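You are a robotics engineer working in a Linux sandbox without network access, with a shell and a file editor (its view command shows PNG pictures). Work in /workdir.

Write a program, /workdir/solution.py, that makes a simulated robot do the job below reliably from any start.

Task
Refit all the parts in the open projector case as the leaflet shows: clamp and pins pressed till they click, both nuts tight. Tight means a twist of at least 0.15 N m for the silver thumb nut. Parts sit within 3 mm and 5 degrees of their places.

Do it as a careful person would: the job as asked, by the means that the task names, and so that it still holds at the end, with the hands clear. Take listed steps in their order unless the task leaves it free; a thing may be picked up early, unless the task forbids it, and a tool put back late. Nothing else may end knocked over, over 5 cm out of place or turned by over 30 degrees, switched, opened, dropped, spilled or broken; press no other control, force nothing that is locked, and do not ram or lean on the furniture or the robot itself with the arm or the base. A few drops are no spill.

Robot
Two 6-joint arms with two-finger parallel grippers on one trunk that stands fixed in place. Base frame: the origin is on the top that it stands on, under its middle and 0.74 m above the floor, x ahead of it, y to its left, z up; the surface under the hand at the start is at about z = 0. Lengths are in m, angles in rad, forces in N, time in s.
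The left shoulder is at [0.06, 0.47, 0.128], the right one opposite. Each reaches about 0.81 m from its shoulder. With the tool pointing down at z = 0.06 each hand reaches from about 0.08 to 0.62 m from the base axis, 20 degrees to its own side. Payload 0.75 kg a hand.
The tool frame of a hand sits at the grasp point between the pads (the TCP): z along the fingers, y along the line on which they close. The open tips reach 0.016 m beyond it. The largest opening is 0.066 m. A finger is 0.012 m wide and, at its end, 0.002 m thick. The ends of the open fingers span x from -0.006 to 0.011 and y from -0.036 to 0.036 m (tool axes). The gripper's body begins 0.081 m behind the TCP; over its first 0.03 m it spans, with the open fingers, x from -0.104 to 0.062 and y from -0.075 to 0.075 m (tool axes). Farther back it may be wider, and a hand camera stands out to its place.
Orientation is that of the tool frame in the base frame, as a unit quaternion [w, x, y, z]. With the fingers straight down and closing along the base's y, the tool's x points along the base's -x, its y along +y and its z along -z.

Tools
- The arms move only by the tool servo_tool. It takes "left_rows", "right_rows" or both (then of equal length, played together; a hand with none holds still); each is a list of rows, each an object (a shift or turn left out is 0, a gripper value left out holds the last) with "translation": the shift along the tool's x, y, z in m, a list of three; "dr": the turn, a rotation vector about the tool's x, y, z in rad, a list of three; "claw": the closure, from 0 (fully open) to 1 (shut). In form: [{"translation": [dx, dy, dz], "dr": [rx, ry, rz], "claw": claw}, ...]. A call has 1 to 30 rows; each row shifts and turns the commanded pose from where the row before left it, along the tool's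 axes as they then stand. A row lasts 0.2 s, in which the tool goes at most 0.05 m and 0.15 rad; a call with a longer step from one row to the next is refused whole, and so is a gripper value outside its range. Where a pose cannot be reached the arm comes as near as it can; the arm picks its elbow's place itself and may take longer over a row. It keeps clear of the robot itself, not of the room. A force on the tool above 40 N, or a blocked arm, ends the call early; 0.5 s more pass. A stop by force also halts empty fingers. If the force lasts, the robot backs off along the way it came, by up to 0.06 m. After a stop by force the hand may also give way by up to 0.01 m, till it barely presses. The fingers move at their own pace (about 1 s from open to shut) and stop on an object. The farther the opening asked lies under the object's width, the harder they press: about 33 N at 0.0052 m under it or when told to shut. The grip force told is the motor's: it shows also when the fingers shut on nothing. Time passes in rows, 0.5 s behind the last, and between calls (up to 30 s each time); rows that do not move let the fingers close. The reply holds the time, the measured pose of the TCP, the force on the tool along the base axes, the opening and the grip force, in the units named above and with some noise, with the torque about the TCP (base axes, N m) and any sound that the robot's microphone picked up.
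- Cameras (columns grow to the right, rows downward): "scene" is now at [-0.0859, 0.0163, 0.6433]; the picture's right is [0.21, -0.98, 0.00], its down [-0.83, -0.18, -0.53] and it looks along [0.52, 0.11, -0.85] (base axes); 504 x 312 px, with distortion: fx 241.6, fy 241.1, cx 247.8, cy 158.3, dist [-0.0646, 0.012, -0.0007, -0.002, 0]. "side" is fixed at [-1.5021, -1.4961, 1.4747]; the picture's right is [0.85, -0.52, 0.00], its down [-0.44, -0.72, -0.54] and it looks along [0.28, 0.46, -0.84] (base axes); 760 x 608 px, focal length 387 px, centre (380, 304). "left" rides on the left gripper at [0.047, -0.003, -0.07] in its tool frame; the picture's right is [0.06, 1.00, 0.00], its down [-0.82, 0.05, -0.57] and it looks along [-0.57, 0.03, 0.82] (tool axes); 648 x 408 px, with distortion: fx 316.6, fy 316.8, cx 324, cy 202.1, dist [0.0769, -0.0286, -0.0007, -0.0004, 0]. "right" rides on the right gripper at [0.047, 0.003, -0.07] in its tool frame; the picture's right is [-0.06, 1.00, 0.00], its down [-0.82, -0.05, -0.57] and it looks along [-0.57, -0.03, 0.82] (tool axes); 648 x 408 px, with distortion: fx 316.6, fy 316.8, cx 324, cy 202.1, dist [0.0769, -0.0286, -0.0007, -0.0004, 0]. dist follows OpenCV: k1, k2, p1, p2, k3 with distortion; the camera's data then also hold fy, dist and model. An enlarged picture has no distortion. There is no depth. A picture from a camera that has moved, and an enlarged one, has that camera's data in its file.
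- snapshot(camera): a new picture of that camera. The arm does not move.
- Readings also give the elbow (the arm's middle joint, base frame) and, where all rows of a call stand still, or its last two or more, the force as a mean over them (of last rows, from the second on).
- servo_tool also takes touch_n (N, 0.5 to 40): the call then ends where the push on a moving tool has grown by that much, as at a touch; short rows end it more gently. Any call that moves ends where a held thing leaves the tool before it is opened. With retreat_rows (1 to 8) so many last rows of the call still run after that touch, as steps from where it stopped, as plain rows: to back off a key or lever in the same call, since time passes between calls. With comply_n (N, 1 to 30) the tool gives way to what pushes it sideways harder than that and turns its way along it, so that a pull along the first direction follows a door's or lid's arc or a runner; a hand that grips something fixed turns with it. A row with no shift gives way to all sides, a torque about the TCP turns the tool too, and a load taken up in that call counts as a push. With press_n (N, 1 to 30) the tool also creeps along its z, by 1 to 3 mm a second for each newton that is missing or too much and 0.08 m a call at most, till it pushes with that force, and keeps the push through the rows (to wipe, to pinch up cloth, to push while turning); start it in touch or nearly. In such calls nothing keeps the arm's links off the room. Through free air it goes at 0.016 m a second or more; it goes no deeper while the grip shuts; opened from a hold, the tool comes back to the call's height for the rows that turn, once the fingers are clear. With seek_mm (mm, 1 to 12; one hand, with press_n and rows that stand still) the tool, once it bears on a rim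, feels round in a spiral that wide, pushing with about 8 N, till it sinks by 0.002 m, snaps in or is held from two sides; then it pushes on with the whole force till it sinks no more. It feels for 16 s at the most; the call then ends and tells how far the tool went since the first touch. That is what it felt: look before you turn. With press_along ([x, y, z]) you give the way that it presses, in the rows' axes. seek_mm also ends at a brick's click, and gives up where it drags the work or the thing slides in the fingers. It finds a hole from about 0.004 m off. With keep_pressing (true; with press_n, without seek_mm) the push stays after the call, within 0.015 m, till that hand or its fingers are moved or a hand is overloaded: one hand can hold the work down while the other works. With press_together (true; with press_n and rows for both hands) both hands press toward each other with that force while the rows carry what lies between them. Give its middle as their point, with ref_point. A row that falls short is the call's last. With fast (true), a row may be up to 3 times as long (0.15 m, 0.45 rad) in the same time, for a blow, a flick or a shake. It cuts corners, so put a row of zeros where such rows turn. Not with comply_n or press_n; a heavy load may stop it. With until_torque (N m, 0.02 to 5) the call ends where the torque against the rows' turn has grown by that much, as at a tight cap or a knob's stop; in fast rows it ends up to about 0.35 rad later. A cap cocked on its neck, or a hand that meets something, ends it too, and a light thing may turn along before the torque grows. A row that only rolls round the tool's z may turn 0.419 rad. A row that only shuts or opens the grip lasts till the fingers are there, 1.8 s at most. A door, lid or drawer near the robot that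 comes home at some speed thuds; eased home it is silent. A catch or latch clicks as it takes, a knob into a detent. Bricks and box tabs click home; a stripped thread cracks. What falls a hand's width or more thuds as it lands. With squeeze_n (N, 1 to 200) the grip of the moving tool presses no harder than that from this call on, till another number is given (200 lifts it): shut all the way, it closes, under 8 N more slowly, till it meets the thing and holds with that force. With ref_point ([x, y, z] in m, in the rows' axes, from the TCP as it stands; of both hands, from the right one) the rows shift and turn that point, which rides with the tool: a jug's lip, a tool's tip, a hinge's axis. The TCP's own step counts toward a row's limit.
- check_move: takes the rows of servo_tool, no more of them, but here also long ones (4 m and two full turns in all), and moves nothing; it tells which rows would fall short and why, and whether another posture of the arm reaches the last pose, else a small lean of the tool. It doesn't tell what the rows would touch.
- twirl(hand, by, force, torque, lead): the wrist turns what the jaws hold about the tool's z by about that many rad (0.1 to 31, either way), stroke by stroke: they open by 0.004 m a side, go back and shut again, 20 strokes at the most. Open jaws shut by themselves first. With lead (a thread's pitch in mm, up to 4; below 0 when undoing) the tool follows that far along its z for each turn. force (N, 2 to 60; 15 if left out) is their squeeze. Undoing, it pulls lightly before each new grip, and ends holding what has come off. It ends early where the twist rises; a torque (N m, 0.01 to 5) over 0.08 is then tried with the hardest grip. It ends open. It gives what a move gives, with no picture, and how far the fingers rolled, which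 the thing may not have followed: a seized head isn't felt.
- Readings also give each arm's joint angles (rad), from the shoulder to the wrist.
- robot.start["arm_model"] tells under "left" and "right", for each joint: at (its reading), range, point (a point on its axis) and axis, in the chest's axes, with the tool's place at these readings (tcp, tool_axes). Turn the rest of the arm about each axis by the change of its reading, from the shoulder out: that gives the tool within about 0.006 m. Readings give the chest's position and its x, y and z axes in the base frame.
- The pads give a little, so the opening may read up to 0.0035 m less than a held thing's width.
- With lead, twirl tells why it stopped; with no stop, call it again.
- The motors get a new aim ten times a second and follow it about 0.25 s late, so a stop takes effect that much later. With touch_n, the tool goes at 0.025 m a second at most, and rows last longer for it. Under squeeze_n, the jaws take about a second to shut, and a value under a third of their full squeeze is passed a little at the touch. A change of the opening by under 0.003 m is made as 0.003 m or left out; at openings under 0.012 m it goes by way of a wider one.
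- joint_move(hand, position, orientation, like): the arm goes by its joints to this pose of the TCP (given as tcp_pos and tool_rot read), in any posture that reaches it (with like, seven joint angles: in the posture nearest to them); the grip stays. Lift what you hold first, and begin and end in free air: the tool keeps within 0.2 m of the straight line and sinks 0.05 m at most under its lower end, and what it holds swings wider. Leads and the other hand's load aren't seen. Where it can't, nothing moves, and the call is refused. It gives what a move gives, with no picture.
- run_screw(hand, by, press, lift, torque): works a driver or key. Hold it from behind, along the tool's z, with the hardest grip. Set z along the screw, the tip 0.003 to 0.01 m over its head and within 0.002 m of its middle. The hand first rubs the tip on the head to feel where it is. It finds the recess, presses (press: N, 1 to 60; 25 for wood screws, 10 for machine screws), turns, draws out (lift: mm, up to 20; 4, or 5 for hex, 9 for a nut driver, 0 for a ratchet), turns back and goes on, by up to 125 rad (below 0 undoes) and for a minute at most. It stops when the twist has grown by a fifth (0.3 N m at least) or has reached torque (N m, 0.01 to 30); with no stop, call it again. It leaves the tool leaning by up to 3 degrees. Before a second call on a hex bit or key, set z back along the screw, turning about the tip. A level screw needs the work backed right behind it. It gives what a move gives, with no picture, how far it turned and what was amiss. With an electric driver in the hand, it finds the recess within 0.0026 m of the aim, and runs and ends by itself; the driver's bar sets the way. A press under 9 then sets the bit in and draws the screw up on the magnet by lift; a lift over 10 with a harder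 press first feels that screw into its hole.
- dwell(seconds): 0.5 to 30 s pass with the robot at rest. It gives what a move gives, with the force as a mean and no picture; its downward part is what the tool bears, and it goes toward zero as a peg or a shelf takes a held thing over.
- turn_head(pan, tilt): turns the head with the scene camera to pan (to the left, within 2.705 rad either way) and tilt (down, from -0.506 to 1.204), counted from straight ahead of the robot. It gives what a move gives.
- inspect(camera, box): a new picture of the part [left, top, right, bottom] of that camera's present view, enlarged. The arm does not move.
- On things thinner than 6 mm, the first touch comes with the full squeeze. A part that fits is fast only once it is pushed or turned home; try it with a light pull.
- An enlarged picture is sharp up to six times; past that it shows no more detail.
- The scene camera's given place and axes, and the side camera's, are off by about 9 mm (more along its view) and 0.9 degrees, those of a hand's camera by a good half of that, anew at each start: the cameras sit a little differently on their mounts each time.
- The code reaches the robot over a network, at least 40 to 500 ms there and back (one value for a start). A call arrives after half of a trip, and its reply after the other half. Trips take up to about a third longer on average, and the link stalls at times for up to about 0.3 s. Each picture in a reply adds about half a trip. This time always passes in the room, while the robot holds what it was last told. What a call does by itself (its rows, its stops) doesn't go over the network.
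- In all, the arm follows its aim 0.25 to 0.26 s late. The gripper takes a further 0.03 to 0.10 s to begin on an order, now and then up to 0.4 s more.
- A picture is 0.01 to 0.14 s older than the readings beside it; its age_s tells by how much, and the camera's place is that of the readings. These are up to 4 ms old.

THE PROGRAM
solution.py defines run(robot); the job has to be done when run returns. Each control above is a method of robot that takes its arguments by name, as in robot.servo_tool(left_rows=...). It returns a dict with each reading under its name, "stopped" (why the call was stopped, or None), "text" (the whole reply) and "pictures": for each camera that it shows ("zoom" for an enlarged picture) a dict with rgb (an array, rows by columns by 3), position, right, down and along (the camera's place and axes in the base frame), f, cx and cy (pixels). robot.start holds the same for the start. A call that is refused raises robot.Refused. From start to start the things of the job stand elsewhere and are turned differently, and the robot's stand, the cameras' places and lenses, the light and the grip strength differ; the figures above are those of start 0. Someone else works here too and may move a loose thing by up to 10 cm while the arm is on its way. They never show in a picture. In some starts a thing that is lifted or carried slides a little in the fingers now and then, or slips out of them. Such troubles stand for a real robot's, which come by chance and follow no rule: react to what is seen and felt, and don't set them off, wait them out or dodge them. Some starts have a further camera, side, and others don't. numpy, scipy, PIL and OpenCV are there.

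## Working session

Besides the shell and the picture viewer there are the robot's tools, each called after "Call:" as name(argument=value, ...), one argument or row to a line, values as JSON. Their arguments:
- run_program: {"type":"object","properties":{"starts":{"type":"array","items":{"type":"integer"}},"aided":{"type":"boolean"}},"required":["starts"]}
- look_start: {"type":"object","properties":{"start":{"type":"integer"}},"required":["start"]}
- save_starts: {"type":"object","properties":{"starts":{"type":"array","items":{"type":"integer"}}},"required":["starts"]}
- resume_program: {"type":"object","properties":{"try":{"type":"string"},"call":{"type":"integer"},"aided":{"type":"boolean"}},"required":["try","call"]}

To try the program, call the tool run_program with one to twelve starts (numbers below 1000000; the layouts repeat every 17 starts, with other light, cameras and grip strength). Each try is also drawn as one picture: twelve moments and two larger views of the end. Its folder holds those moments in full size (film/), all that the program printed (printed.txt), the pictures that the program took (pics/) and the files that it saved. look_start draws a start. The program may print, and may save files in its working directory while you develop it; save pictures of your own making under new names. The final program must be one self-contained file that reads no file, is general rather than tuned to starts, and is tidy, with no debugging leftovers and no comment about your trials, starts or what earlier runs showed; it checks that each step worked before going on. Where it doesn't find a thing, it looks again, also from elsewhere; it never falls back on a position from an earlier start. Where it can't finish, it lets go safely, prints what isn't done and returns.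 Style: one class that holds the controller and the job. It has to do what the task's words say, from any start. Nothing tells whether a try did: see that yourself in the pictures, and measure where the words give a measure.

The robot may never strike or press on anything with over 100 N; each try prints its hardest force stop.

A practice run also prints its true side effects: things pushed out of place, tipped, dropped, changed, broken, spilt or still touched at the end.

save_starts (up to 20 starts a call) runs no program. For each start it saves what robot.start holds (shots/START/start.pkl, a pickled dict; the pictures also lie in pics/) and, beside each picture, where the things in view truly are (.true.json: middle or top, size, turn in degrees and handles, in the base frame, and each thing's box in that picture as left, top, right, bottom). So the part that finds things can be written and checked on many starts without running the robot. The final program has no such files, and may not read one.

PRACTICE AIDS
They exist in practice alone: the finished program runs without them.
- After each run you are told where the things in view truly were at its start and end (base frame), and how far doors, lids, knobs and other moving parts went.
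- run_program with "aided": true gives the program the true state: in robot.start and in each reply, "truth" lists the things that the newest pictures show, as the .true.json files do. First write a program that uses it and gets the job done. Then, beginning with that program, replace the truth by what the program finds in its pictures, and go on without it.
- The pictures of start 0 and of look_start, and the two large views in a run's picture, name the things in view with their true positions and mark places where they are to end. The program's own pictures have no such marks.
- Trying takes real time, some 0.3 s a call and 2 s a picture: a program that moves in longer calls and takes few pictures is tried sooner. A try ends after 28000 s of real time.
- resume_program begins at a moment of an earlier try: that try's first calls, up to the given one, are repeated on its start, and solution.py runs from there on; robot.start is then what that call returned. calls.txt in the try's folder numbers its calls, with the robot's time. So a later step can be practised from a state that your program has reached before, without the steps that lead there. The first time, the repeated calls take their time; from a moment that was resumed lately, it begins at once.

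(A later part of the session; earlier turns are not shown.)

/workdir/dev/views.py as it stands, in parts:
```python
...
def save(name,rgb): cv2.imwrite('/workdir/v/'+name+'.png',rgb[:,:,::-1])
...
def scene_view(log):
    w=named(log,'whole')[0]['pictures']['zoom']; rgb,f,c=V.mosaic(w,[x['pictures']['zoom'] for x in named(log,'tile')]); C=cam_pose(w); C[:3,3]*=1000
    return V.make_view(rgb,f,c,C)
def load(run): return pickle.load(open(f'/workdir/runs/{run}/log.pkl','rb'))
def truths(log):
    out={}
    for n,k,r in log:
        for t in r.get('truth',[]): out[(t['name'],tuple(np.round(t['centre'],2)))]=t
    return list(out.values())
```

```bash
cd /workdir; cat dev/kin.py dev/scenery.py dev/pm.py dev/t17.py dev/t15.py
```

```text
from geom import *


# ---------------------------------------------------------------- the arms

def arm_of(description, chest):
    """An arm's axes with all joints at zero, from the robot's description of it."""
    used = [i for i, axis in enumerate(description['axis']) if np.any(axis)]
    points = (np.array(description['point'])[used] + chest) * 1000
    axes, angles = unit(np.array(description['axis'])[used]), np.array(description['at'])[used]
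    tool = shift(*(np.array(description['tcp']) + chest) * 1000)
    for j in range(6):
        back = shift(*points[j]) @ pose(rotation_of(-axes[j] * angles[j])) @ shift(*-points[j])
        points[j + 1:], axes[j + 1:], tool = apply(back, points[j + 1:]), axes[j + 1:] @ back[:3, :3].T, back @ tool
    return Record(used=used, signs=np.round(axes.sum(1)), limits=np.array(description['range'])[used],
                  shoulder=points[1], upper=points[2] - points[1], fore=points[4, 2] - points[2, 2],
                  reach=tool[2, 3] - points[4, 2])


def links(arm, q):
    """The frames behind each of the six joints; the last one stands at the TCP."""
    offsets = (arm.shoulder, (0, 0, 0), arm.upper, (0, 0, arm.fore), (0, 0, 0), (0, 0, arm.reach))
    T, frames = np.eye(4), []
    for offset, axis, value in zip(offsets, (2, 1, 1, 2, 1, 2), q * arm.signs):
        c, s, (i, j) = np.cos(value), np.sin(value), ((axis + 1) % 3, (axis + 2) % 3)
        joint = shift(*offset)
        joint[i, i], joint[i, j], joint[j, i], joint[j, j] = c, -s, s, c
        T = T @ joint
        frames.append(T)
    return frames


def jacobian(arm, q):
    """The tool's step, in its own frame, for a turn of each joint."""
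    frames = links(arm, q)
    back = inverse(frames[5])
    return np.array([adjoint(back @ T)[:, 3 + axis] for T, axis in zip(frames, (2, 1, 1, 2, 1, 2))]).T * arm.signs


def joints_for(arm, T, near=None):
    """Joint angles, elbow up, for a tool pose: those next to `near`, else with the wrist unflipped.
    They may lie beyond the limits; None if the pose is out of reach."""
    x, y, z = T[:3, 3] - arm.reach * T[:3, 2] - arm.shoulder
    out, upper = np.hypot(x, y), np.hypot(*arm.upper[::2])
    bend = (out ** 2 + z ** 2 - upper ** 2 - arm.fore ** 2) / (2 * upper * arm.fore)
    if abs(bend) >= 1:
        return None
    bend, kink, waist = np.arccos(bend), np.arctan2(*arm.upper[::2]), np.arctan2(y, x)
    lean = np.arctan2(out, z) - np.arctan2(arm.fore * np.sin(bend), upper + arm.fore * np.cos(bend))
    R = rotation_of((0, -lean - bend, 0)) @ rotation_of((0, 0, -waist)) @ T[:3, :3]
    q = np.array([waist, lean - kink, bend + kink, np.arctan2(R[1, 2], R[0, 2]), np.arccos(np.clip(R[2, 2], -1, 1)),
                  np.arctan2(R[2, 1], -R[2, 0])]) * arm.signs
    if near is None:
        return q
    options = [near + (p - near + np.pi) % (2 * np.pi) - np.pi
               for p in (q, q * (1, 1, 1, 1, -1, 1) + (0, 0, 0, np.pi, 0, np.pi))]
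    return min(options, key=lambda p: np.abs(p - near).sum())


def gravity_loads(arm, q):
    """Rough torques of the arm's own weight about its joints, in N m."""
    frames = links(arm, q)
    masses = ((1, arm.upper * (0.3, 0, 0.7), 0.8), (2, (0, 0, 120), 0.7), (3, (0, 0, -30), 0.4),
              (5, (-5, 0, -110), 0.9))
    loads = np.zeros(6)
    for link, centre, mass in masses:
        place = apply(frames[link], centre)
        for j, axis in enumerate((2, 1, 1, 2, 1, 2)[:link + 1]):
            lever = place - frames[j][:3, 3]
            loads[j] += (lever[0] * frames[j][1, axis] - lever[1] * frames[j][0, axis]) * mass * 0.00981
    return loads * arm.signs


# An arm's errors: offsets of its joints, its camera's mount, its base, and the joints' sag under its weight.
ERRORS = np.r_[np.radians([2.5] * 6), 4, 4, 9, np.radians([0.7] * 3), 15, 15, 2, np.radians([0.3, 0.3, 1.5]),
               np.radians([0.001, 0.1, 0.15, 0.4, 0.4, 0.001])]


def true_joints(arm, q):
    return q + arm.errors[:6] + arm.errors[18:] * gravity_loads(arm, q)


def tool_at(arm, q):
    """Where the tool truly is when the joints read q."""
    return nudge(arm.errors[12:18]) @ links(arm, true_joints(arm, q))[5]


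def mount_of(arm):
    return arm.mount @ nudge(arm.errors[6:12])


def readings_for(arm, T, near=None):
    """What the joints read when the tool is truly at T; None if it is out of reach."""
    q = joints_for(arm, inverse(nudge(arm.errors[12:18])) @ T, near)
    return None if q is None else 2 * q - true_joints(arm, q)


def camera_slopes(arm, q):
    """The camera's pose, and its step for a change of each error. Without q: its pose on the tool."""
    mount, H = mount_of(arm), np.zeros((6, 24))
    H[:, 6:12] = np.eye(6)
    if q is None:
        return mount, H
    camera = tool_at(arm, q) @ mount
    H[:, :6], H[:, 12:18] = adjoint(inverse(mount)) @ jacobian(arm, true_joints(arm, q)), adjoint(inverse(camera))
    H[:, 18:] = H[:, :6] * gravity_loads(arm, q)
    return camera, H


def calibrate(arm):
    """Fits an arm's errors to its sightings, each (joint readings, camera pose, covariance)."""
    for _ in range(3):
        information, pull = np.diag(ERRORS ** -2), -arm.errors / ERRORS ** 2
        for q, seen, covariance in arm.sightings:
            camera, H = camera_slopes(arm, q)
            miss, weight = step_of(inverse(camera) @ seen), np.linalg.inv(covariance)
            if len(arm.sightings) > 6:
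                weight /= 1 + miss @ weight @ miss / 40
            information, pull = information + H.T @ weight @ H, pull + H.T @ weight @ miss
        arm.covariance = np.linalg.inv(information)
        arm.errors = arm.errors + arm.covariance @ pull
from geom import *

GREY, SLATE, BLACK, MIRROR = (160, 153, 145), (105, 105, 107), (52, 50, 48), (np.nan,) * 3
FLOOR = 8.0


def guide(inner, low, high, height, axis, colour):
    """A wall with a chamfer that leads a part in."""
    return prism([(inner, 0), (inner + 3, 0), (inner + 3, height), (inner + 1.2, height), (inner, height - 2)],
                 axis, low, high, colour)


def slot(x, y, half_width, half_length, arm, height, yaw=0, colour=GREY):
    end = guide(half_length, -half_width - 3, half_width + 3, height, 'x', colour)
    end += mirrored(guide(half_width, half_length - arm, half_length, height, 'y', colour), 'x')
    return moved(mirrored(end, 'y'), shift(x, y, 0) @ turn('z', yaw))


def socket(x, y, half_width, half_length, height, colour=GREY):
    walls = mirrored(guide(half_length, -half_width - 3, half_width + 3, height, 'x', colour), 'y')
    walls += mirrored(guide(half_width, -half_length, half_length, height, 'y', colour), 'x')
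    return moved(walls, shift(x, y, 0))


def case_shape():
    """The case, with its origin in the middle of its floor's upper face."""
    shape = box(-160, 160, -118, 118, -4.8, 0, GREY) + mirrored(box(157, 160, -115, 115, 0, 19.5, GREY), 'x')
    for x0, x1, y in ((-160, 160, 115), (-160, 67.5, -118), (132.5, 160, -118)):
        shape += box(x0, x1, y, y + 3, 0, 19.5, GREY)
    for x in (-45, -21, 3, 27):
        shape += slot(x, 55, 3.5, 29.5, 6, 22)
    shape += slot(100, 55, 3.5, 36.5, 6, 22, 45) + slot(-145, -18, 4.5, 26.5, 6, 20) + slot(-112, -18, 8, 25.5, 6, 18)
    shape += slot(-5, -94, 4.5, 29.5, 4, 16, 90) + slot(100, -22, 3.5, 27.5, 5, 18, 90)
    shape += socket(-133, 55, 15.5, 26.5, 12) + socket(-87, 55, 22.5, 26.5, 10) + box(88, 112, -100, -92, 0, 5.7, GREY)
    shape += socket(72.5, -75, 3, 8.5, 12) + socket(127.5, -75, 3, 8.5, 12)
    for x in (-131, -78):
        shape += lathe([(18.6, 0), (21.9, 0), (21.9, 9), (19.5, 9), (18.6, 8.2)], GREY, (x, -85), hollow=True)
    corner = guide(46.5, 18.5, 29.5, 25, 'y', GREY) + guide(26.5, 36.5, 46.5, 25, 'x', GREY)
    corner += box(38.6, 46.5, 18.6, 26.5, 0, 19.8, GREY)
    shape += moved(mirrored(mirrored(corner, 'y') + tube(2.7, 7.5, 0, 19.6, GREY, (36, 0)), 'x'), shift(-5, -46, 0))
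    shape += moved(mirrored(mirrored(rod(4, 0, 53, GREY, (42, 42), sides=16), 'x'), 'y'), shift(-8, 55, 0))
    for y in (8, 102):
        shape += rod(7, 0, 53, GREY, (-9, y)) + lathe([(2.5, 53), (2.5, 67), (1.5, 68)], MIRROR, (-9, y), sides=16)
    return shape
from geom import *
N=(np.nan,)*3; BK=(45,43,42); SI=(175,170,165)
def ring(w,l,h,b,c,d=0):
    return loft([[(x,s*(l-i),h/2+t*(h/2-i)) for s,t in((-1,-1),(1,-1),(1,1),(-1,1))] for x,i in((-w,0),(w,0),(w,b),(-w,b))],c,True)
def plate(c,l=29,w=3,h=52,b=6,p=1,pane=N,p2=None):
    return ring(w,l,h,b,c)+box(-p,p if p2 is None else p2,b-l,l-b,b,h-b,pane)
def lamp(x0=-15,x1=15,pl=6,ft=1.8,base=3,ow=16,oh=14,oz=27,ot=1,yw=9,yh=8,yt=2.2,fy=26,fx=-15):
    s=box(x1-pl,x1,-26,26,0,50,N)+box(x0,x1-pl,-26,26,0,base,N)
    for y in np.linspace(-fy,fy-ft,10): s+=box(fx,x1-pl,y,y+ft,base,50,N)
    return s+box(x1,x1+ot,-ow,ow,oz-oh,oz+oh,(150,75,25))+box(x1+ot,x1+yt,-yw,yw,oz-yh,oz+yh,(230,180,10))
def power(t=1.5,fh=14,fw=4,cr=4,ch=10,y1=-21,z1=19,y2=-11,z2=19,y3=-16,z3=29):
    B=(130,75,50)
    s=box(-t,t,-29,29,fh,52,B)+box(-fw,fw,-29,29,0,fh,B)+box(-12,-t,4,24,18,36,(220,180,30))
    for y,z in((y1,z1),(y2,z2),(y3,z3)): s+=rod(cr,t,ch,(50,50,85),(y,z),'x',16)
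    return s
def fan(r=22,hub=9,hw=6):
    a=np.arange(24)*np.pi/12; c=np.c_[np.cos(a),np.sin(a)]; sq=c/np.abs(c).max(1,keepdims=True)*25
    return loft([np.c_[np.full(24,x),o+(0,25)] for x,o in((-7.5,sq),(7.5,sq),(7.5,c*r),(-7.5,c*r))],BK,True)+rod(hub,-hw,hw,BK,(0,25),'x',16)
def barrel(r=22,rr=24,y0=-84,y1=-98,rf=23,yf=-102,ri=19,ft=3):
    return box(-27,27,-3,ft,0,54,BK)+rod(r,y0,-3,BK,(0,27),'y',48)+rod(rr,y1,y0,(100,95,92),(0,27),'y',48)+tube(ri,rf,yf,y1,BK,(0,27),'y',48)
def clamp(o=30,i=25,h=57,b=6,w=8,wl=7.7):
    W=(225,215,205)
    return box(-o,o,-w,w,h-b,h,W)+mirrored(box(i,o,-wl,wl,0,h-b,W),'x')
def cover(t=3,hl=28,hw=5,hh=19,hr=3.5,hy=47,hx=0,x=48,y=57):
    return box(-x,x,-y,y,0,t,BK)+box(-hl,hl,-hw,hw,t,hh,BK)+mirrored(rod(hr,0,t+.05,N,(hx,hy),sides=16),'y')
def nut(r=11,h=10,ri=2.6,c=.7):
    return lathe([(ri,0),(r,0),(r,h-c),(r-c,h),(ri,h)],N,hollow=True,sides=32)
def pin(L=11,rs=2.3,tip=3,rt=1,rb=6,r1=6.6,h1=2,h2=3,h3=13,h4=14,H=17,r2=7,c=.6):
    return lathe([(rt,-L),(rs,tip-L),(rs,0),(r1,0),(r1,h1),(rb,h2),(rb,h3),(r2,h4),(r2,H-c),(r2-c,H)],(120,60,150),sides=32)
def speaker(r=18,h=24,c=1,ri=16,rc=14,hc=22,rd=5.5,hd=20):
    return lathe([(r,0),(r,h-c),(r-c,h),(ri,h),(rc,hc),(rd,hd)],BK,sides=48)+rod(rd,hd-1,hd+.1,SI)
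def main(t=2,hx=11,hy=11,H=18,ft=1.4,hb=4,hr=3,hp=36,ax0=-34,ax1=-14,ay0=14,ay1=19,ah=6,bx0=14,bx1=34,by0=-19,by1=-14,bh=6,cx0=19,cx1=31,cy0=9,cy1=19,ch=3.5,dx0=-31,dx1=-19,dy0=-19,dy1=-9,dh=3.5):
    s=box(-46,46,-26,26,0,t,(50,110,60))+box(-hx,hx,-hy,hy,t,hb,N)
    for y in np.linspace(-hy,hy-ft,7): s+=box(-hx,hx,y,y+ft,hb,H,N)
    W=(225,210,185)
    return s+mirrored(rod(hr,0,t+.05,N,(hp,0),sides=16),'x')+box(ax0,ax1,ay0,ay1,t,ah,W)+box(bx0,bx1,by0,by1,t,bh,W)+box(cx0,cx1,cy0,cy1,t,ch,(70,65,60))+box(dx0,dx1,dy0,dy1,t,dh,(70,65,60))
from cal import *
from bundle import bundle
import inspect as I
F=(48,42,36)
def finger(zt=16.5,tz=0,xa=-2,xb=8.5,sa=.37,sb=.22,si=.045,t0=1.8,so=.42,hx=2.5,hz=-1,ha=.37,hb=.22,y0=0,zb=-34,xc=27,zc=-44,yc=25,ym=23):
    yi=lambda z:y0+(zt-z)*si; yo=lambda z:y0+t0+(zt-z)*so if z>-35 else yc
    A=lambda z:xa-(zt-z)*sa; B=lambda z:xb+(zt-z)*sb
    sec=lambda a,b,z:[(a,yi(z),z),(b,yi(z),z),(b,yo(z),z),(a,yo(z),z)]
    s=loft([sec(A(zt),B(zt),zt),sec(A(hz),B(hz),hz)],F)
    s+=loft([sec(A(z),hx-(hz-z)*ha,z) for z in (hz,-33,-52)],F)
    s+=loft([sec(hx+(hz-z)*hb,B(z),z) for z in (hz,zb)]+[sec(xc-8,xc,zc),sec(xc-8,xc,-52)],F)
    return s
W,A=pickle.load(open('../runs/007_start6/cal.pkl','rb')); l7=load('007_start6'); l8=load('008_start6')
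MY=np.diag([1.,-1,1,1]); MX=np.diag([-1.,1,1,1])
def both(p,C,gap):
    c=np.array([p['cx']-.5,p['cy']-.5]); sh=shift(0,-gap/2,0)
    return [make_view(p['rgb'],p['f'],c,sh@C),make_view(p['rgb'][:,::-1].copy(),p['f'],(p['rgb'].shape[1]-1-c[0],c[1]),sh@MY@C@MX)]
own=[]
for r in named(l7,'fingers')[:4]: own+=both(r['pictures']['zoom'],mount_of(A['left']),r['state']['left_finger_gap']*1000)
ext=[]
for g1,g2 in list(zip(named(l8,'grip'),named(l8,'grip2'))):
    r=dict(g1,pictures={'zoom':stitch([g1['pictures']['zoom'],g2['pictures']['zoom']])}); v=hview(A['right'],'right',r)
    T=tool_at(A['left'],qof(A['left'],r['state'],'left'))
    if r['state']['left_finger_gap']>.03: ext+=both(r['pictures']['zoom'],inverse(T)@v.T,r['state']['left_finger_gap']*1000)
P={k:v.default for k,v in I.signature(finger).parameters.items()}
sl={k:.03 for k in('sa','sb','si','so','ha','hb')}
free=[k for k in P if k not in('tz','ym','zt','y0')]
E2=[]
for v in ext:
    c=pixels(v,np.array([0,0,-15.])); E2.append(make_view(cv2.warpAffine(v.rgb,np.array([[1.5,0,160-1.5*c[0]],[0,1.5,150-1.5*c[1]]]),(320,300),flags=cv2.INTER_CUBIC),v.f*1.5,(v.centre-c)*1.5+(160,150),v.T))
P,po=bundle(finger,P,free,E2,[np.eye(4)]*len(E2),[None]*len(E2),reaches=(9,6,4,4,3),sig=.7,pose_cov=spread(1,.3),sigs=sl)
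print(np.mean([step_of(T) for T in po],0))
P,po=bundle(finger,P,free+['y0'],own,[np.eye(4)]*len(own),[None]*len(own),reaches=(9,6,4,4),sig=.06,pose_cov=spread(.6,.3),shared=True,sigs={k:.002 for k in sl})
print(step_of(po[0])); T0=po[0]
m=build(finger(**P),.3)
for v in own: r=fit([v],m,np.eye(4),spread(1,1),(6,4)); print('%.2f'%r.score,apply(r.T,(3.5,0,16))-(3.5,0,16),np.degrees(step_of(r.T)[3:]).round(1))
ims=[overlay(v,[(m,T0)],rgb=bright(v.rgb,.45),gap=3) for v in (own[0],own[1],own[4],own[5])]
for v in (ext[1],ext[2],ext[4],ext[5],ext[6]):
    c=pixels(v,np.array([0,0,-20.])); v2=make_view(cv2.warpAffine(v.rgb,np.array([[2,0,324-2*c[0]],[0,2,204-2*c[1]]]),(648,408),flags=cv2.INTER_CUBIC),v.f*2,(v.centre-c)*2+(324,204),v.T)
    r=fit([v2],m,np.eye(4),spread(2,.1),(12,8,5)); print('ext',apply(r.T,(3.5,0,16))-(3.5,0,16))
    ims.append(overlay(v2,[(m,r.T)],rgb=bright(v2.rgb,.5)))
montage([cv2.resize(i,(648,408)) for i in ims],3); print({k:round(float(v),3) for k,v in P.items()})
from views import *
from vision import *
from scenery import *
import glob
CASE=build(case_shape())
def find_case(v):
    uv=np.indices(v.size[::-1]//8).transpose(1,2,0)[...,::-1]*8.; p=on_level(v,uv,0)
    want=(p[...,0]>150)&(p[...,0]<600)&(np.abs(p[...,1])<500)&(likeness(v.light[::8,::8][:p.shape[0],:p.shape[1]],GREY)>.5)
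    spots=spots_in(v,want,8)*8
    c=search(v,CASE,[shift(0,0,FLOOR)@turn('z',a) for a in range(0,360,4)],spots,64,5)
    print('  spots',len(spots),[round(float(s),2) for s,T in c[:8]])
    best=None
    for s,T in c[:1]:
        c2=search(v,CASE,[T@turn('z',a+b) for a in (0,180) for b in np.arange(-4,4.1,1)],pixels(v,apply(T,[CASE.middle])),20,2.5)
        r=fit([v],CASE,c2[0][1],spread((10,10,15),1.5),(8,5,3))
    return r
if __name__=='__main__':
  for f in sorted(glob.glob('../runs/009_*'))+sorted(glob.glob('../runs/010_*')):
    log=load(f[8:]); t=time.time(); v=scene_view(log); t1=time.time(); r=find_case(v); tr=[x for x in truths(log) if 'case' in x['name']][0]
    print(f[8:],round(t1-t,1),round(time.time()-t1,1),'score %.2f'%r.score,r.count,(r.T[:3,3]-np.r_[tr['centre'][:2],0]*1000).round(1),np.degrees(vector_of(r.T[:3,:3]@Rz(-tr['yaw']))).round(1),np.round(colour_match(v,CASE,r.T),2))
    pickle.dump(r.T,open(f+'/case.pkl','wb'))
```

```bash
cd /workdir; cat dev/cal.py dev/base.py dev/views.py dev/bundle.py dev/dev2.py solution.py; ls runs shots
```

```text
from views import *
from vision import *
from kin import *
from scenery import *
CASE=build(case_shape())
def new_arm(st,h):
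    a=arms(st)[h]; C=cam_pose(st['pictures'][h]); C[:3,3]*=1000
    a.mount=inverse(rd(st,h))@C; a.errors=np.zeros(24); a.sightings=[]; a.covariance=np.diag(ERRORS**2); return a
def hview(a,h,r):
    p=r['pictures']['zoom']; q=qof(a,r['state'],h); v=make_view(p['rgb'],p['f'],(p['cx']-.5,p['cy']-.5),tool_at(a,q)@mount_of(a)); v.q=q; v.gap=r['state'][h+'_finger_gap']*1000; return v
def sight(a,v,W,under=None,verbose=False):
    C,H=camera_slopes(a,v.q); A=adjoint(inverse(W)@C); cov=A@(H@a.covariance@H.T+spread(.7,.25))@A.T
    l=outline(v,CASE,W,under,gap=20)
    if len(l.uv)<30: return None
    J=slopes(v,W,l.points,l.across); sd=np.sqrt(np.mean(((J@cov)*J).sum(1)))
    if sd>4:
        mid=pixels(v,apply(W,[CASE.middle])); big=sd>10
        c=search(v,CASE,[shift(0,0,z)@W@turn('z',y) for z in ((-16,0,16) if big else (0,)) for y in (range(-8,9,2) if big else (-2,0,2))],mid,min(3*sd,90),2.5)
        r=max((fit([v],CASE,T,cov,(16,10,6,4),[under],expected=W,gap=5) for s,T in c[:3 if big else 1]),key=lambda r:r.score)
    else: r=fit([v],CASE,W,cov,(10,5,4),[under],gap=5)
    seen=W@inverse(r.T)@v.T; B=adjoint(inverse(v.T)@r.T); miss=step_of(inverse(v.T)@seen)
    if verbose: print('  sd %.1f score %.2f n %d'%(sd,r.score,r.count),miss[:3].round(1),np.degrees(miss[3:]).round(2))
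    if r.score>.42: a.sightings.append((v.q,seen,B@r.covariance@B.T+spread(.35,.12))); calibrate(a)
    return r
def report(a):
    e=np.array([step_of(inverse(camera_slopes(a,q)[0])@s) for q,s,c in a.sightings if q is not None]); e[:,3:]*=57.3; x=a.errors
    print(' n',len(e),'rms',np.sqrt((e**2).mean(0)).round(2),'off',np.degrees(x[:6]).round(1),'mount',x[6:9].round(1),np.degrees(x[9:12]).round(2),'\n  base',x[12:15].round(1),np.degrees(x[15:18]).round(2),'sag',np.degrees(x[19:23]).round(2))
def flat(T): return shift(*T[:2,3],FLOOR)@turn('z',np.degrees(np.arctan2(T[1,0],T[0,0])))
if __name__=='__main__':
  for s in (0,9,10):
    log=load(f'010_start{s}'); W=flat(pickle.load(open(f'../runs/010_start{s}/case.pkl','rb'))); out={}
    for h in ('right','left'):
        a=new_arm(log[0][2],h); t=time.time()
        for r in named(log,'cal'+h): sight(a,hview(a,h,r),W,verbose=s==0)
        print(s,h,round(time.time()-t,1)); report(a); out[h]=a
    pickle.dump((W,out),open(f'../runs/010_start{s}/cal.pkl','wb'))
import numpy as np, pickle, time, os
from scipy.spatial.transform import Rotation as Rot
np.set_printoptions(precision=4,suppress=True,linewidth=160)
def pose(R=None,p=(0,0,0)):
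    T=np.eye(4)
    if R is not None: T[:3,:3]=R
    T[:3,3]=p; return T
def inv(T):
    return pose(T[:3,:3].T,-T[:3,:3].T@T[:3,3])
def rv(v): return Rot.from_rotvec(v).as_matrix()
def lg(R): return Rot.from_matrix(R).as_rotvec()
def Rx(a): return rv([np.radians(a),0,0])
def Ry(a): return rv([0,np.radians(a),0])
def Rz(a): return rv([0,0,np.radians(a)])
DOWN=np.diag([-1.,1,-1])
def read(r,h):
    q=r[h+'_tool_rot']; return pose(Rot.from_quat([q[1],q[2],q[3],q[0]]).as_matrix(),r[h+'_tcp_pos'])
class Dev:
    def __init__(s,robot):
        s.robot=robot; s.r=robot.start; s.cmd={h:read(s.r,h) for h in ('left','right')}; s.log=[]; s.n=0
        s.log.append(('start',{},robot.start))
    def call(s,name,**kw):
        t=time.time(); r=getattr(s.robot,name)(**kw); s.n+=1
        if 'time_s' in r: s.r=r
        s.log.append((name,kw,dict(r,wall=time.time()-t,state={k:v for k,v in s.r.items() if k not in('pictures','truth')},cmd={h:c.copy() for h,c in s.cmd.items()})))
        return r
    def rows(s,h,T,step=0.04,turn=0.14,claw=None,hold=0):
        A=s.cmd[h]; d=T[:3,3]-A[:3,3]; w=lg(A[:3,:3].T@T[:3,:3])
        n=max(1,int(np.ceil(max(np.linalg.norm(d)/step,np.linalg.norm(w)/turn)-1e-9)))
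        rows=[]; R=A[:3,:3]
        for i in range(n):
            row={'translation':(R.T@d/n).tolist(),'dr':(w/n).tolist()}
            if claw is not None: row['claw']=claw
            rows.append(row); R=R@rv(w/n)
        return rows+[{'translation':[0,0,0]}]*hold
    def move(s,h,T,step=0.04,turn=0.14,claw=None,hold=0,**kw):
        rows=s.rows(h,T,step,turn,claw,hold); s.cmd[h]=T.copy()
        for i in range(0,len(rows),30):
            r=s.call('servo_tool',**{h+'_rows':rows[i:i+30]},**kw)
            if r['stopped']: print('STOPPED',r['stopped']); break
        return r
    def err(s,h):
        M=read(s.r,h); C=s.cmd[h]
        return (M[:3,3]-C[:3,3])*1000, np.degrees(lg(M[:3,:3]@C[:3,:3].T))
    def tiles(s,cam,box,nx,ny):
        out=[]
        w=(box[2]-box[0])/nx; h=(box[3]-box[1])/ny
        for j in range(ny):
            for i in range(nx):
                out.append(s.call('inspect',camera=cam,box=[int(box[0]+i*w),int(box[1]+j*h),int(box[0]+(i+1)*w),int(box[1]+(j+1)*h)]))
        return out
    def save(s,name='log.pkl'):
        pickle.dump(s.log,open(name,'wb'))
def cam_pose(p):
    R=np.array([p['right'],p['down'],p['along']]).T
    U,_,V=np.linalg.svd(R); return pose(U@V,p['position'])
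def look_pose(d,h,eye,target,yaw):
    """tool pose that puts the camera at eye, with target at picture row 100, camera heading yaw"""
    TC=inv(read(d.log[0][2],h))@cam_pose(d.log[0][2]['pictures'][h])
    return TC
from base import *
import cv2
def stitch(tiles):
    f=np.median([t['f'] for t in tiles])
    lo=np.min([[-t['cx']/t['f'],-t['cy']/t['f']] for t in tiles],0); hi=np.max([[(t['rgb'].shape[1]-t['cx'])/t['f'],(t['rgb'].shape[0]-t['cy'])/t['f']] for t in tiles],0)
    W,H=((hi-lo)*f).astype(int); cx,cy=-lo*f
    out=np.zeros((H,W,3),np.uint8)
    for t in tiles:
        s=f/t['f']; M=np.array([[s,0,cx-s*t['cx']+0.5*s-0.5],[0,s,cy-s*t['cy']+0.5*s-0.5]])
        im=cv2.warpAffine(t['rgb'],M,(W,H),flags=cv2.INTER_CUBIC,borderMode=cv2.BORDER_REPLICATE); m=cv2.warpAffine(np.ones(t['rgb'].shape[:2],np.uint8),M,(W,H),flags=cv2.INTER_NEAREST)
        out[m>0]=im[m>0]
    return dict(tiles[0],rgb=out,f=f,cx=cx,cy=cy)
def groups(log):
    G=[];cur=[]
    for name,kw,r in log:
        if name=='inspect':
            if cur and cur[-1][0]!=kw['camera']: G.append(cur);cur=[]
            cur.append((kw['camera'],r))
        elif cur: G.append(cur);cur=[]
    if cur: G.append(cur)
    return G
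def save(name,rgb): cv2.imwrite('/workdir/v/'+name+'.png',rgb[:,:,::-1])
import vision as V
def toview(p,W=np.eye(4)):
    C=cam_pose(p); C[:3,3]*=1000
    return V.make_view(p['rgb'],p['f'],(p['cx']-0.5,p['cy']-0.5),inv(W)@C)
def overlay(view,things,under=None,k=1,rgb=None,col=(0,255,0),gap=3):
    im=cv2.resize(view.rgb,None,fx=k,fy=k,interpolation=cv2.INTER_CUBIC) if rgb is None else rgb
    for m,T in things:
        l=V.outline(view,m,T,under,gap=gap)
        for u in l.uv:
            x,y=np.round((u+.5)*k-.5).astype(int); im[y:y+1+(k>2),x:x+1+(k>2)]=col
    return im
import geom as Gm, kin as K
def rd(r,h):
    T=read(r,h); T[:3,3]*=1000; return T
def arms(st): return {h:K.arm_of(st['arm_model'][h],np.array(st['chest position'])) for h in ('left','right')}
def qof(arm,r,h): return K.joints_for(arm,rd(r,h),np.array(r[h+'_joint angles'])[arm.used])
def montage(ims,cols,w=None,name='a'):
    if w: ims=[cv2.resize(i,(w,int(w*ims[0].shape[0]/ims[0].shape[1])),interpolation=cv2.INTER_AREA if w<i.shape[1] else cv2.INTER_CUBIC) for i in ims]
    ims=list(ims)
    while len(ims)%cols: ims.append(np.zeros_like(ims[0]))
    save(name,np.vstack([np.hstack(ims[i:i+cols]) for i in range(0,len(ims),cols)]))
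def named(log,name): return [r for n,k,r in log if r.get('name')==name]
def bright(im,g=0.6): return (255*(im/255.)**g).astype(np.uint8)

def scene_view(log):
    w=named(log,'whole')[0]['pictures']['zoom']; rgb,f,c=V.mosaic(w,[x['pictures']['zoom'] for x in named(log,'tile')]); C=cam_pose(w); C[:3,3]*=1000
    return V.make_view(rgb,f,c,C)
def load(run): return pickle.load(open(f'/workdir/runs/{run}/log.pkl','rb'))
def truths(log):
    out={}
    for n,k,r in log:
        for t in r.get('truth',[]): out[(t['name'],tuple(np.round(t['centre'],2)))]=t
    return list(out.values())
from views import *
from geom import *
def coarse(v,m,T,under,reach=120,rolls=(-6,-3,0,3,6),scales=(0.94,1,1.06),scale=6):
    l=V.outline(v,m,T,under,gap=14); mid=l.uv.mean(0); out=[]
    for a in rolls:
        for s in scales:
            R=Rz(a)[:2,:2]
            sc=V.slide(v,(l.uv-mid)@R.T*s+mid,l.across@R.T,l.contrast,reach,scale)
            j,i=np.unravel_index(sc.argmax(),sc.shape); out.append((sc.max(),a,s,(np.array([i,j])-len(sc)//2)*scale))
    out.sort(key=lambda o:-o[0]); best=None
    for sc,a,s,by in out[:2]:
        P=apply(inverse(v.T)@T,l.points); uv=(l.uv-mid)@Rz(a)[:2,:2].T*s+mid+by
        K=np.array([[v.f,0,v.centre[0]],[0,v.f,v.centre[1]],[0,0,1]])
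        ok,r,t=cv2.solvePnP(P,uv,K,None,np.zeros(3),np.zeros(3),True)
        T2=v.T@pose(rotation_of(r),t.ravel())@inverse(v.T)@T
        r=V.fit([v],m,T2,spread(20,5),reaches=(24,16,10,5),unders=[under],gap=6)
        if best is None or r.score>best.score: best=r
    return best
def bundle(fn,P,free,views,poses,unders,reaches=(10,7,5,4,4),sig=2.0,pose_cov=None,shared=False,sigs={}):
    P=dict(P); poses=list(poses); n=len(free); nv=1 if shared else len(views)
    for reach in reaches:
        m=build(fn(**P),0.7)
        dV=[(np.concatenate([c for c,_,_ in fn(**{**P,k:P[k]+0.01})])-m.corners)/0.01 for k in free]
        dV=np.array(dV).reshape(n,-1,3)
        Js,Pl,St=[],[],[]
        for i,(v,T,u) in enumerate(zip(views,poses,unders)):
            l=V.outline(v,m,T,u,gap=5)
            if not len(l.uv): continue
            Jp=V.slopes(v,T,l.points,l.across)
            e=m.ends[l.index]; s=m.share[l.index][:,None]
            dP=dV[:,e[:,0]]*(1-s)+dV[:,e[:,1]]*s
            J=np.zeros((len(Jp),n+6*nv)); J[:,:n]=(dP*Jp[:,:3]).sum(2).T; k=0 if shared else i; J[:,n+6*k:n+6*k+6]=Jp
            p,s=V.edges_near(v,l,reach); Js.append(J);Pl.append(p);St.append(s)
        J=np.concatenate(Js);Pl_=np.concatenate(Pl);St_=np.concatenate(St)
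        pc=np.diag(spread(10,3) if pose_cov is None else pose_cov)
        prior=np.diag(np.r_[[1/sigs.get(k,sig)**2 for k in free],np.tile(1/pc,nv)])
        x,I=V.settle_edges(J,Pl_,St_,prior,np.zeros(len(prior)),np.geomspace(reach/2.2,0.7,14))
        for k,d in zip(free,x): P[k]+=d
        poses=[T@nudge(x[n+6*(0 if shared else i):][:6]) for i,T in enumerate(poses)]
        hit=(St_*np.exp(-.5*((Pl_-(J@x)[:,None])/.9)**2)).max(1)
        print('reach',reach,'score %.3f'%hit.mean(),len(hit))
    sd=np.sqrt(np.diag(np.linalg.inv(I)))
    print(' '.join(f'{k}={P[k]:.2f}'+('?' if s>0.15 else '') for k,s in zip(free,sd)))
    return P,poses
from views import *
from geom import *
class Dev2(Dev):
    def __init__(s,robot):
        super().__init__(robot); s.arm=arms(robot.start); s.qc={h:qof(s.arm[h],s.r,h) for h in s.arm}
        s.TC={}
        for h in s.arm:
            C=cam_pose(robot.start['pictures'][h]); C[:3,3]*=1000; s.TC[h]=inverse(rd(s.r,h))@C
    def q(s,h): return qof(s.arm[h],s.r,h)
    def fk(s,h,q): return K.links(s.arm[h],q)[5]
    def ik(s,h,T):
        a=s.arm[h]; q=K.joints_for(a,T,np.array([0,0,1.5,0,1.5,0]))
        if q is None or (q<a.limits[:,0]+.08).any() or (q>a.limits[:,1]-.08).any() or q[1]<-0.45 or q[4]<0.25: return None
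        return q
    def goq(s,h,q,claw=None,hold=0,speed=1,**kw):
        q0=s.qc[h]; n=1
        while True:
            Ts=[s.fk(h,q0+(q-q0)*i/n) for i in range(n+1)]; st=np.array([step_of(inverse(a)@b) for a,b in zip(Ts,Ts[1:])])
            if np.linalg.norm(st[:,:3],axis=1).max()<45*speed and np.linalg.norm(st[:,3:],axis=1).max()<.14*speed: break
            n+=1
        rows=[{'translation':(x[:3]/1000).tolist(),'dr':x[3:].tolist(),**({} if claw is None else {'claw':claw})} for x in st]+[{'translation':[0,0,0]}]*hold
        s.qc[h]=q.copy()
        for i in range(0,len(rows),30):
            r=s.call('servo_tool',**{h+'_rows':rows[i:i+30]},**kw); s.log[-1][2]['qc']=q.copy()
            if r['stopped']: print('STOPPED',r['stopped']); s.qc[h]=s.q(h); break
        return r
    def go(s,h,T,**kw):
        q=s.ik(h,T)
        if q is None: return None
        return s.goq(h,q,**kw)
    def aim(s,h,p,rad,cam=None):
        q=apply(inverse(rd(s.r,h)@s.TC[h]),p); u=q[:2]/q[2]*316+[324,202]; w=rad/q[2]*316
        b=[int(np.clip(x,0,m)) for x,m in zip([u[0]-w*1.5,u[1]-w,u[0]+w*1.5,u[1]+w],(648,408,648,408))]
        return s.call('inspect',camera=h,box=b)
D4=pose(DOWN)
import sys; sys.path.insert(0,'/workdir/dev')
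from dev2 import *
def run(robot):
    d=Dev2(robot)
    try: job(d)
    finally: d.save()
def tag(d,n): d.log[-1][2]['name']=n
def job(d):
    tr={t['name']:np.array(t['centre'])*1000 for t in d.r['truth']}
    for h,y in (('right',-470),('left',470)):
        T=rd(d.r,h); T[2,3]=300; d.go(h,T)
        d.go(h,shift(330,y,300)@D4)
    d.call('turn_head',pan=0.2,tilt=0.95)
    d.call('inspect',camera='scene',box=[0,0,504,312]); tag(d,'whole')
    for j in range(4):
        for i in range(4):
            d.call('inspect',camera='scene',box=[i*126,j*78,i*126+126,j*78+78]); tag(d,'tile')
    c=tr['open projector case']
    def view(h,name,p,az,el,dist,rad=None,low=100):
        a=np.radians(el); dirn=Rz(az)@[np.cos(a),0,-np.sin(a)]
        R=Rz(az)@DOWN@Ry(el-(56 if rad is None else 74))
        T=pose(R,np.array(p)-dist*dirn-R@d.TC[h][:3,3])
        if T[2,3]<low: T[:3,3]-=dirn*(low-T[2,3])/np.sin(a)
        hs=apply(T,[(-104,0,-110),(0,75,-90),(0,-75,-90)])
        if d.ik(h,T) is None or hs[:,1].max()>600 or hs[:,0].max()>560: return
        d.go(h,T,hold=1)
        d.aim(h,p,rad) if rad else d.call('inspect',camera=h,box=[0,0,648,408])
        tag(d,name)
    for h in ('right','left'):
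        sh=np.array([60,470 if h=='left' else -470]); base=np.degrees(np.arctan2(*(c[:2]-sh)[::-1]))+180
        for az,el,dist in [(0,60,330),(50,60,300),(100,60,260),(150,60,330),(180,45,330),(180,60,250),(210,45,400),(210,60,330),(260,60,260),(310,60,300),(0,80,280),(120,45,350),(240,45,350),(90,75,330),(270,75,330),(170,35,420)]:
            view(h,'cal'+h,c,base+az,el,dist,low=150)
        for claw in (0.4,0.75,0):
            d.call('servo_tool',**{h+'_rows':[{'claw':claw}]+[{}]*3}); d.call('inspect',camera=h,box=[0,0,648,408]); tag(d,'fing'+h)
        if h=='right':
            for name,p,rad in (('mat',(250,-130,8),130),('barrel',tr['lens barrel'],75),('cover',tr['optics cover'],85),('main',tr['green main board'],65)):
                base=np.degrees(np.arctan2(*(np.array(p[:2])-sh)[::-1]))
                for az,el in [(0,88),(-35,58),(-90,58),(-150,62),(35,50),(90,58),(150,62)]: view(h,name,p,base+az,el,200 if rad<100 else 280,rad,120)
        d.go(h,shift(330,sh[1],300)@D4)
    h='left'
    for name,p,rad in (('funnel',tr['light funnel'],50),('rack',(tr['yellow fresnel lens']+tr['orange folding mirror'])/2,130)):
        base=np.degrees(np.arctan2(*(np.array(p[:2])-sh)[::-1]))
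        for az,el in [(0,88),(-35,50),(-90,50),(-150,55),(0,45),(35,50),(90,50),(150,55),(60,35),(-60,35)]: view(h,name,p,base+az,el,190 if rad<100 else 280,rad,120)
    T=shift(350,170,200)@D4; q=d.ik(h,T)
    for speed,off in ((1,2),(0.15,2),(1,1.3)):
        for sgn in (1,-1):
            for k in range(7):
                d.goq(h,q+np.radians(off)*sgn*np.array([1,-1.5,-1,1,1,1])); d.goq(h,q,speed=speed); tag(d,f'rep{speed},{off},{sgn}')
    for P in (T,shift(2,0,0)@T,shift(0,200,0)@T@turn('z',60)):
        t=d.r['time_s']; qq=Rot.from_matrix(P[:3,:3]).as_quat()
        r=d.call('joint_move',hand=h,position=(P[:3,3]/1000).tolist(),orientation=qq[[3,0,1,2]].tolist()); print(round(r['time_s']-t,1),np.round(rd(r,h)[:3,3]-P[:3,3],1),[l for l in r['text'].splitlines() if not l.startswith(('left_','right_','chest','head','time'))])
    print(d.arm[h].limits.round(2).tolist())
runs:
002_start6
003_start6
004_start6
005_start6
006_start6
007_start6
008_start6
009_start0
009_start1
009_start2
009_start3
009_start4
009_start5
009_start6
009_start7
009_start8
010_start0
010_start10
010_start9

shots:
0
1
10
11
12
13
14
15
16
2
3
4
5
6
7
8
9
```

View /workdir/start0/pics/000_scene.png

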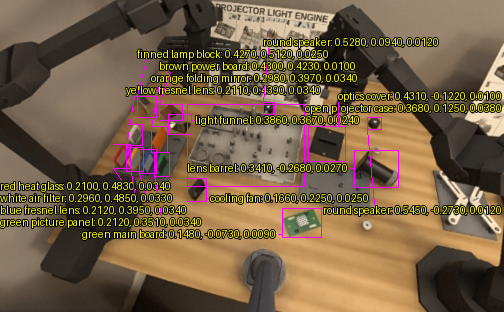

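```bash
cd /workdir/dev; cat > t18.py <<'E'
from cal import *
log=load('009_start6'); v=scene_view(log); print(v.size,v.f)
save('a',v.rgb[60:1000,300:1800])
l7=load('007_start6')
from collections import Counter
print(Counter(r.get('name') for n,k,r in l7))
for s in (0,9,10): print(Counter(r.get('name') for n,k,r in load(f'010_start{s}')))
for t in truths(l7): print(t['name'],np.round(np.array(t['centre'])*1000),t.get('yaw'),[k for k in t if k not in('name','centre','yaw','size','box')])
E
python t18.py
```

```text
[2013 1250] 1013.5
Counter({'fric': 140, None: 114, 'lamp': 8, 'power': 8, 'fan': 8, 'mirror': 8, 'filter': 8, 'barrel': 8, 'nut': 8, 'pin': 8, 'main': 8, 'red': 6, 'fingers': 6, 'clamp': 5, 'cover': 5, 'grip': 5, 'green': 4, 'speaker': 2, 'funnel': 1})
Counter({None: 114, 'tile': 16, 'calleft': 12, 'funnel': 9, 'mat': 7, 'barrel': 7, 'main': 7, 'rep1,2,1': 7, 'rep1,2,-1': 7, 'rep0.15,2,1': 7, 'rep0.15,2,-1': 7, 'rep1,1.3,1': 7, 'rep1,1.3,-1': 7, 'rack': 6, 'cover': 5, 'calright': 3, 'fingright': 3, 'fingleft': 3, 'whole': 1})
Counter({None: 101, 'tile': 16, 'calleft': 11, 'mat': 7, 'barrel': 7, 'rep1,2,1': 7, 'rep1,2,-1': 7, 'rep0.15,2,1': 7, 'rep0.15,2,-1': 7, 'rep1,1.3,1': 7, 'rep1,1.3,-1': 7, 'rack': 6, 'funnel': 5, 'calright': 3, 'fingright': 3, 'fingleft': 3, 'cover': 2, 'whole': 1, 'main': 1})
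Counter({None: 100, 'tile': 16, 'calleft': 11, 'mat': 7, 'main': 7, 'rep1,2,1': 7, 'rep1,2,-1': 7, 'rep0.15,2,1': 7, 'rep0.15,2,-1': 7, 'rep1,1.3,1': 7, 'rep1,1.3,-1': 7, 'barrel': 5, 'funnel': 4, 'fingright': 3, 'cover': 3, 'fingleft': 3, 'rack': 3, 'calright': 2, 'whole': 1})
open projector case [350. 170.  38.] -90.0 ['tilt', 'foot_top_z']
blue fresnel lens [245. 473.  34.] -98.0 ['tilt', 'foot_top_z']
red heat glass [257. 560.  34.] -98.0 ['tilt', 'foot_top_z']
green picture panel [239. 430.  34.] -98.0 ['tilt', 'foot_top_z']
yellow fresnel lens [251. 517.  34.] -98.0 ['tilt', 'foot_top_z']
orange folding mirror [330. 462.  34.] -98.0 ['tilt', 'foot_top_z']
white air filter [342. 549.  33.] -98.0 ['tilt', 'foot_top_z']
cooling fan [496. 585.  25.] -48.0 ['tilt', 'foot_top_z']
brown power board [504. 486.  10.] 84.0 ['tilt', 'foot_top_z']
finned lamp block [438. 418.  25.] -106.0 ['tilt', 'foot_top_z']
light funnel [109. 324.  24.] 82.0 ['tilt', 'foot_top_z']
lens barrel [294. -57.  35.] 36.0 ['tilt', 'foot_top_z']
optics cover [451. -64.  10.] 93.0 ['tilt', 'foot_top_z']
green main board [ 436. -343.    9.] -179.0 ['tilt', 'foot_top_z']
round speaker [519. 146.  12.] -115.0 ['tilt', 'foot_top_z']
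round speaker [ 628. -232.   12.] -17.0 ['tilt', 'foot_top_z']
```

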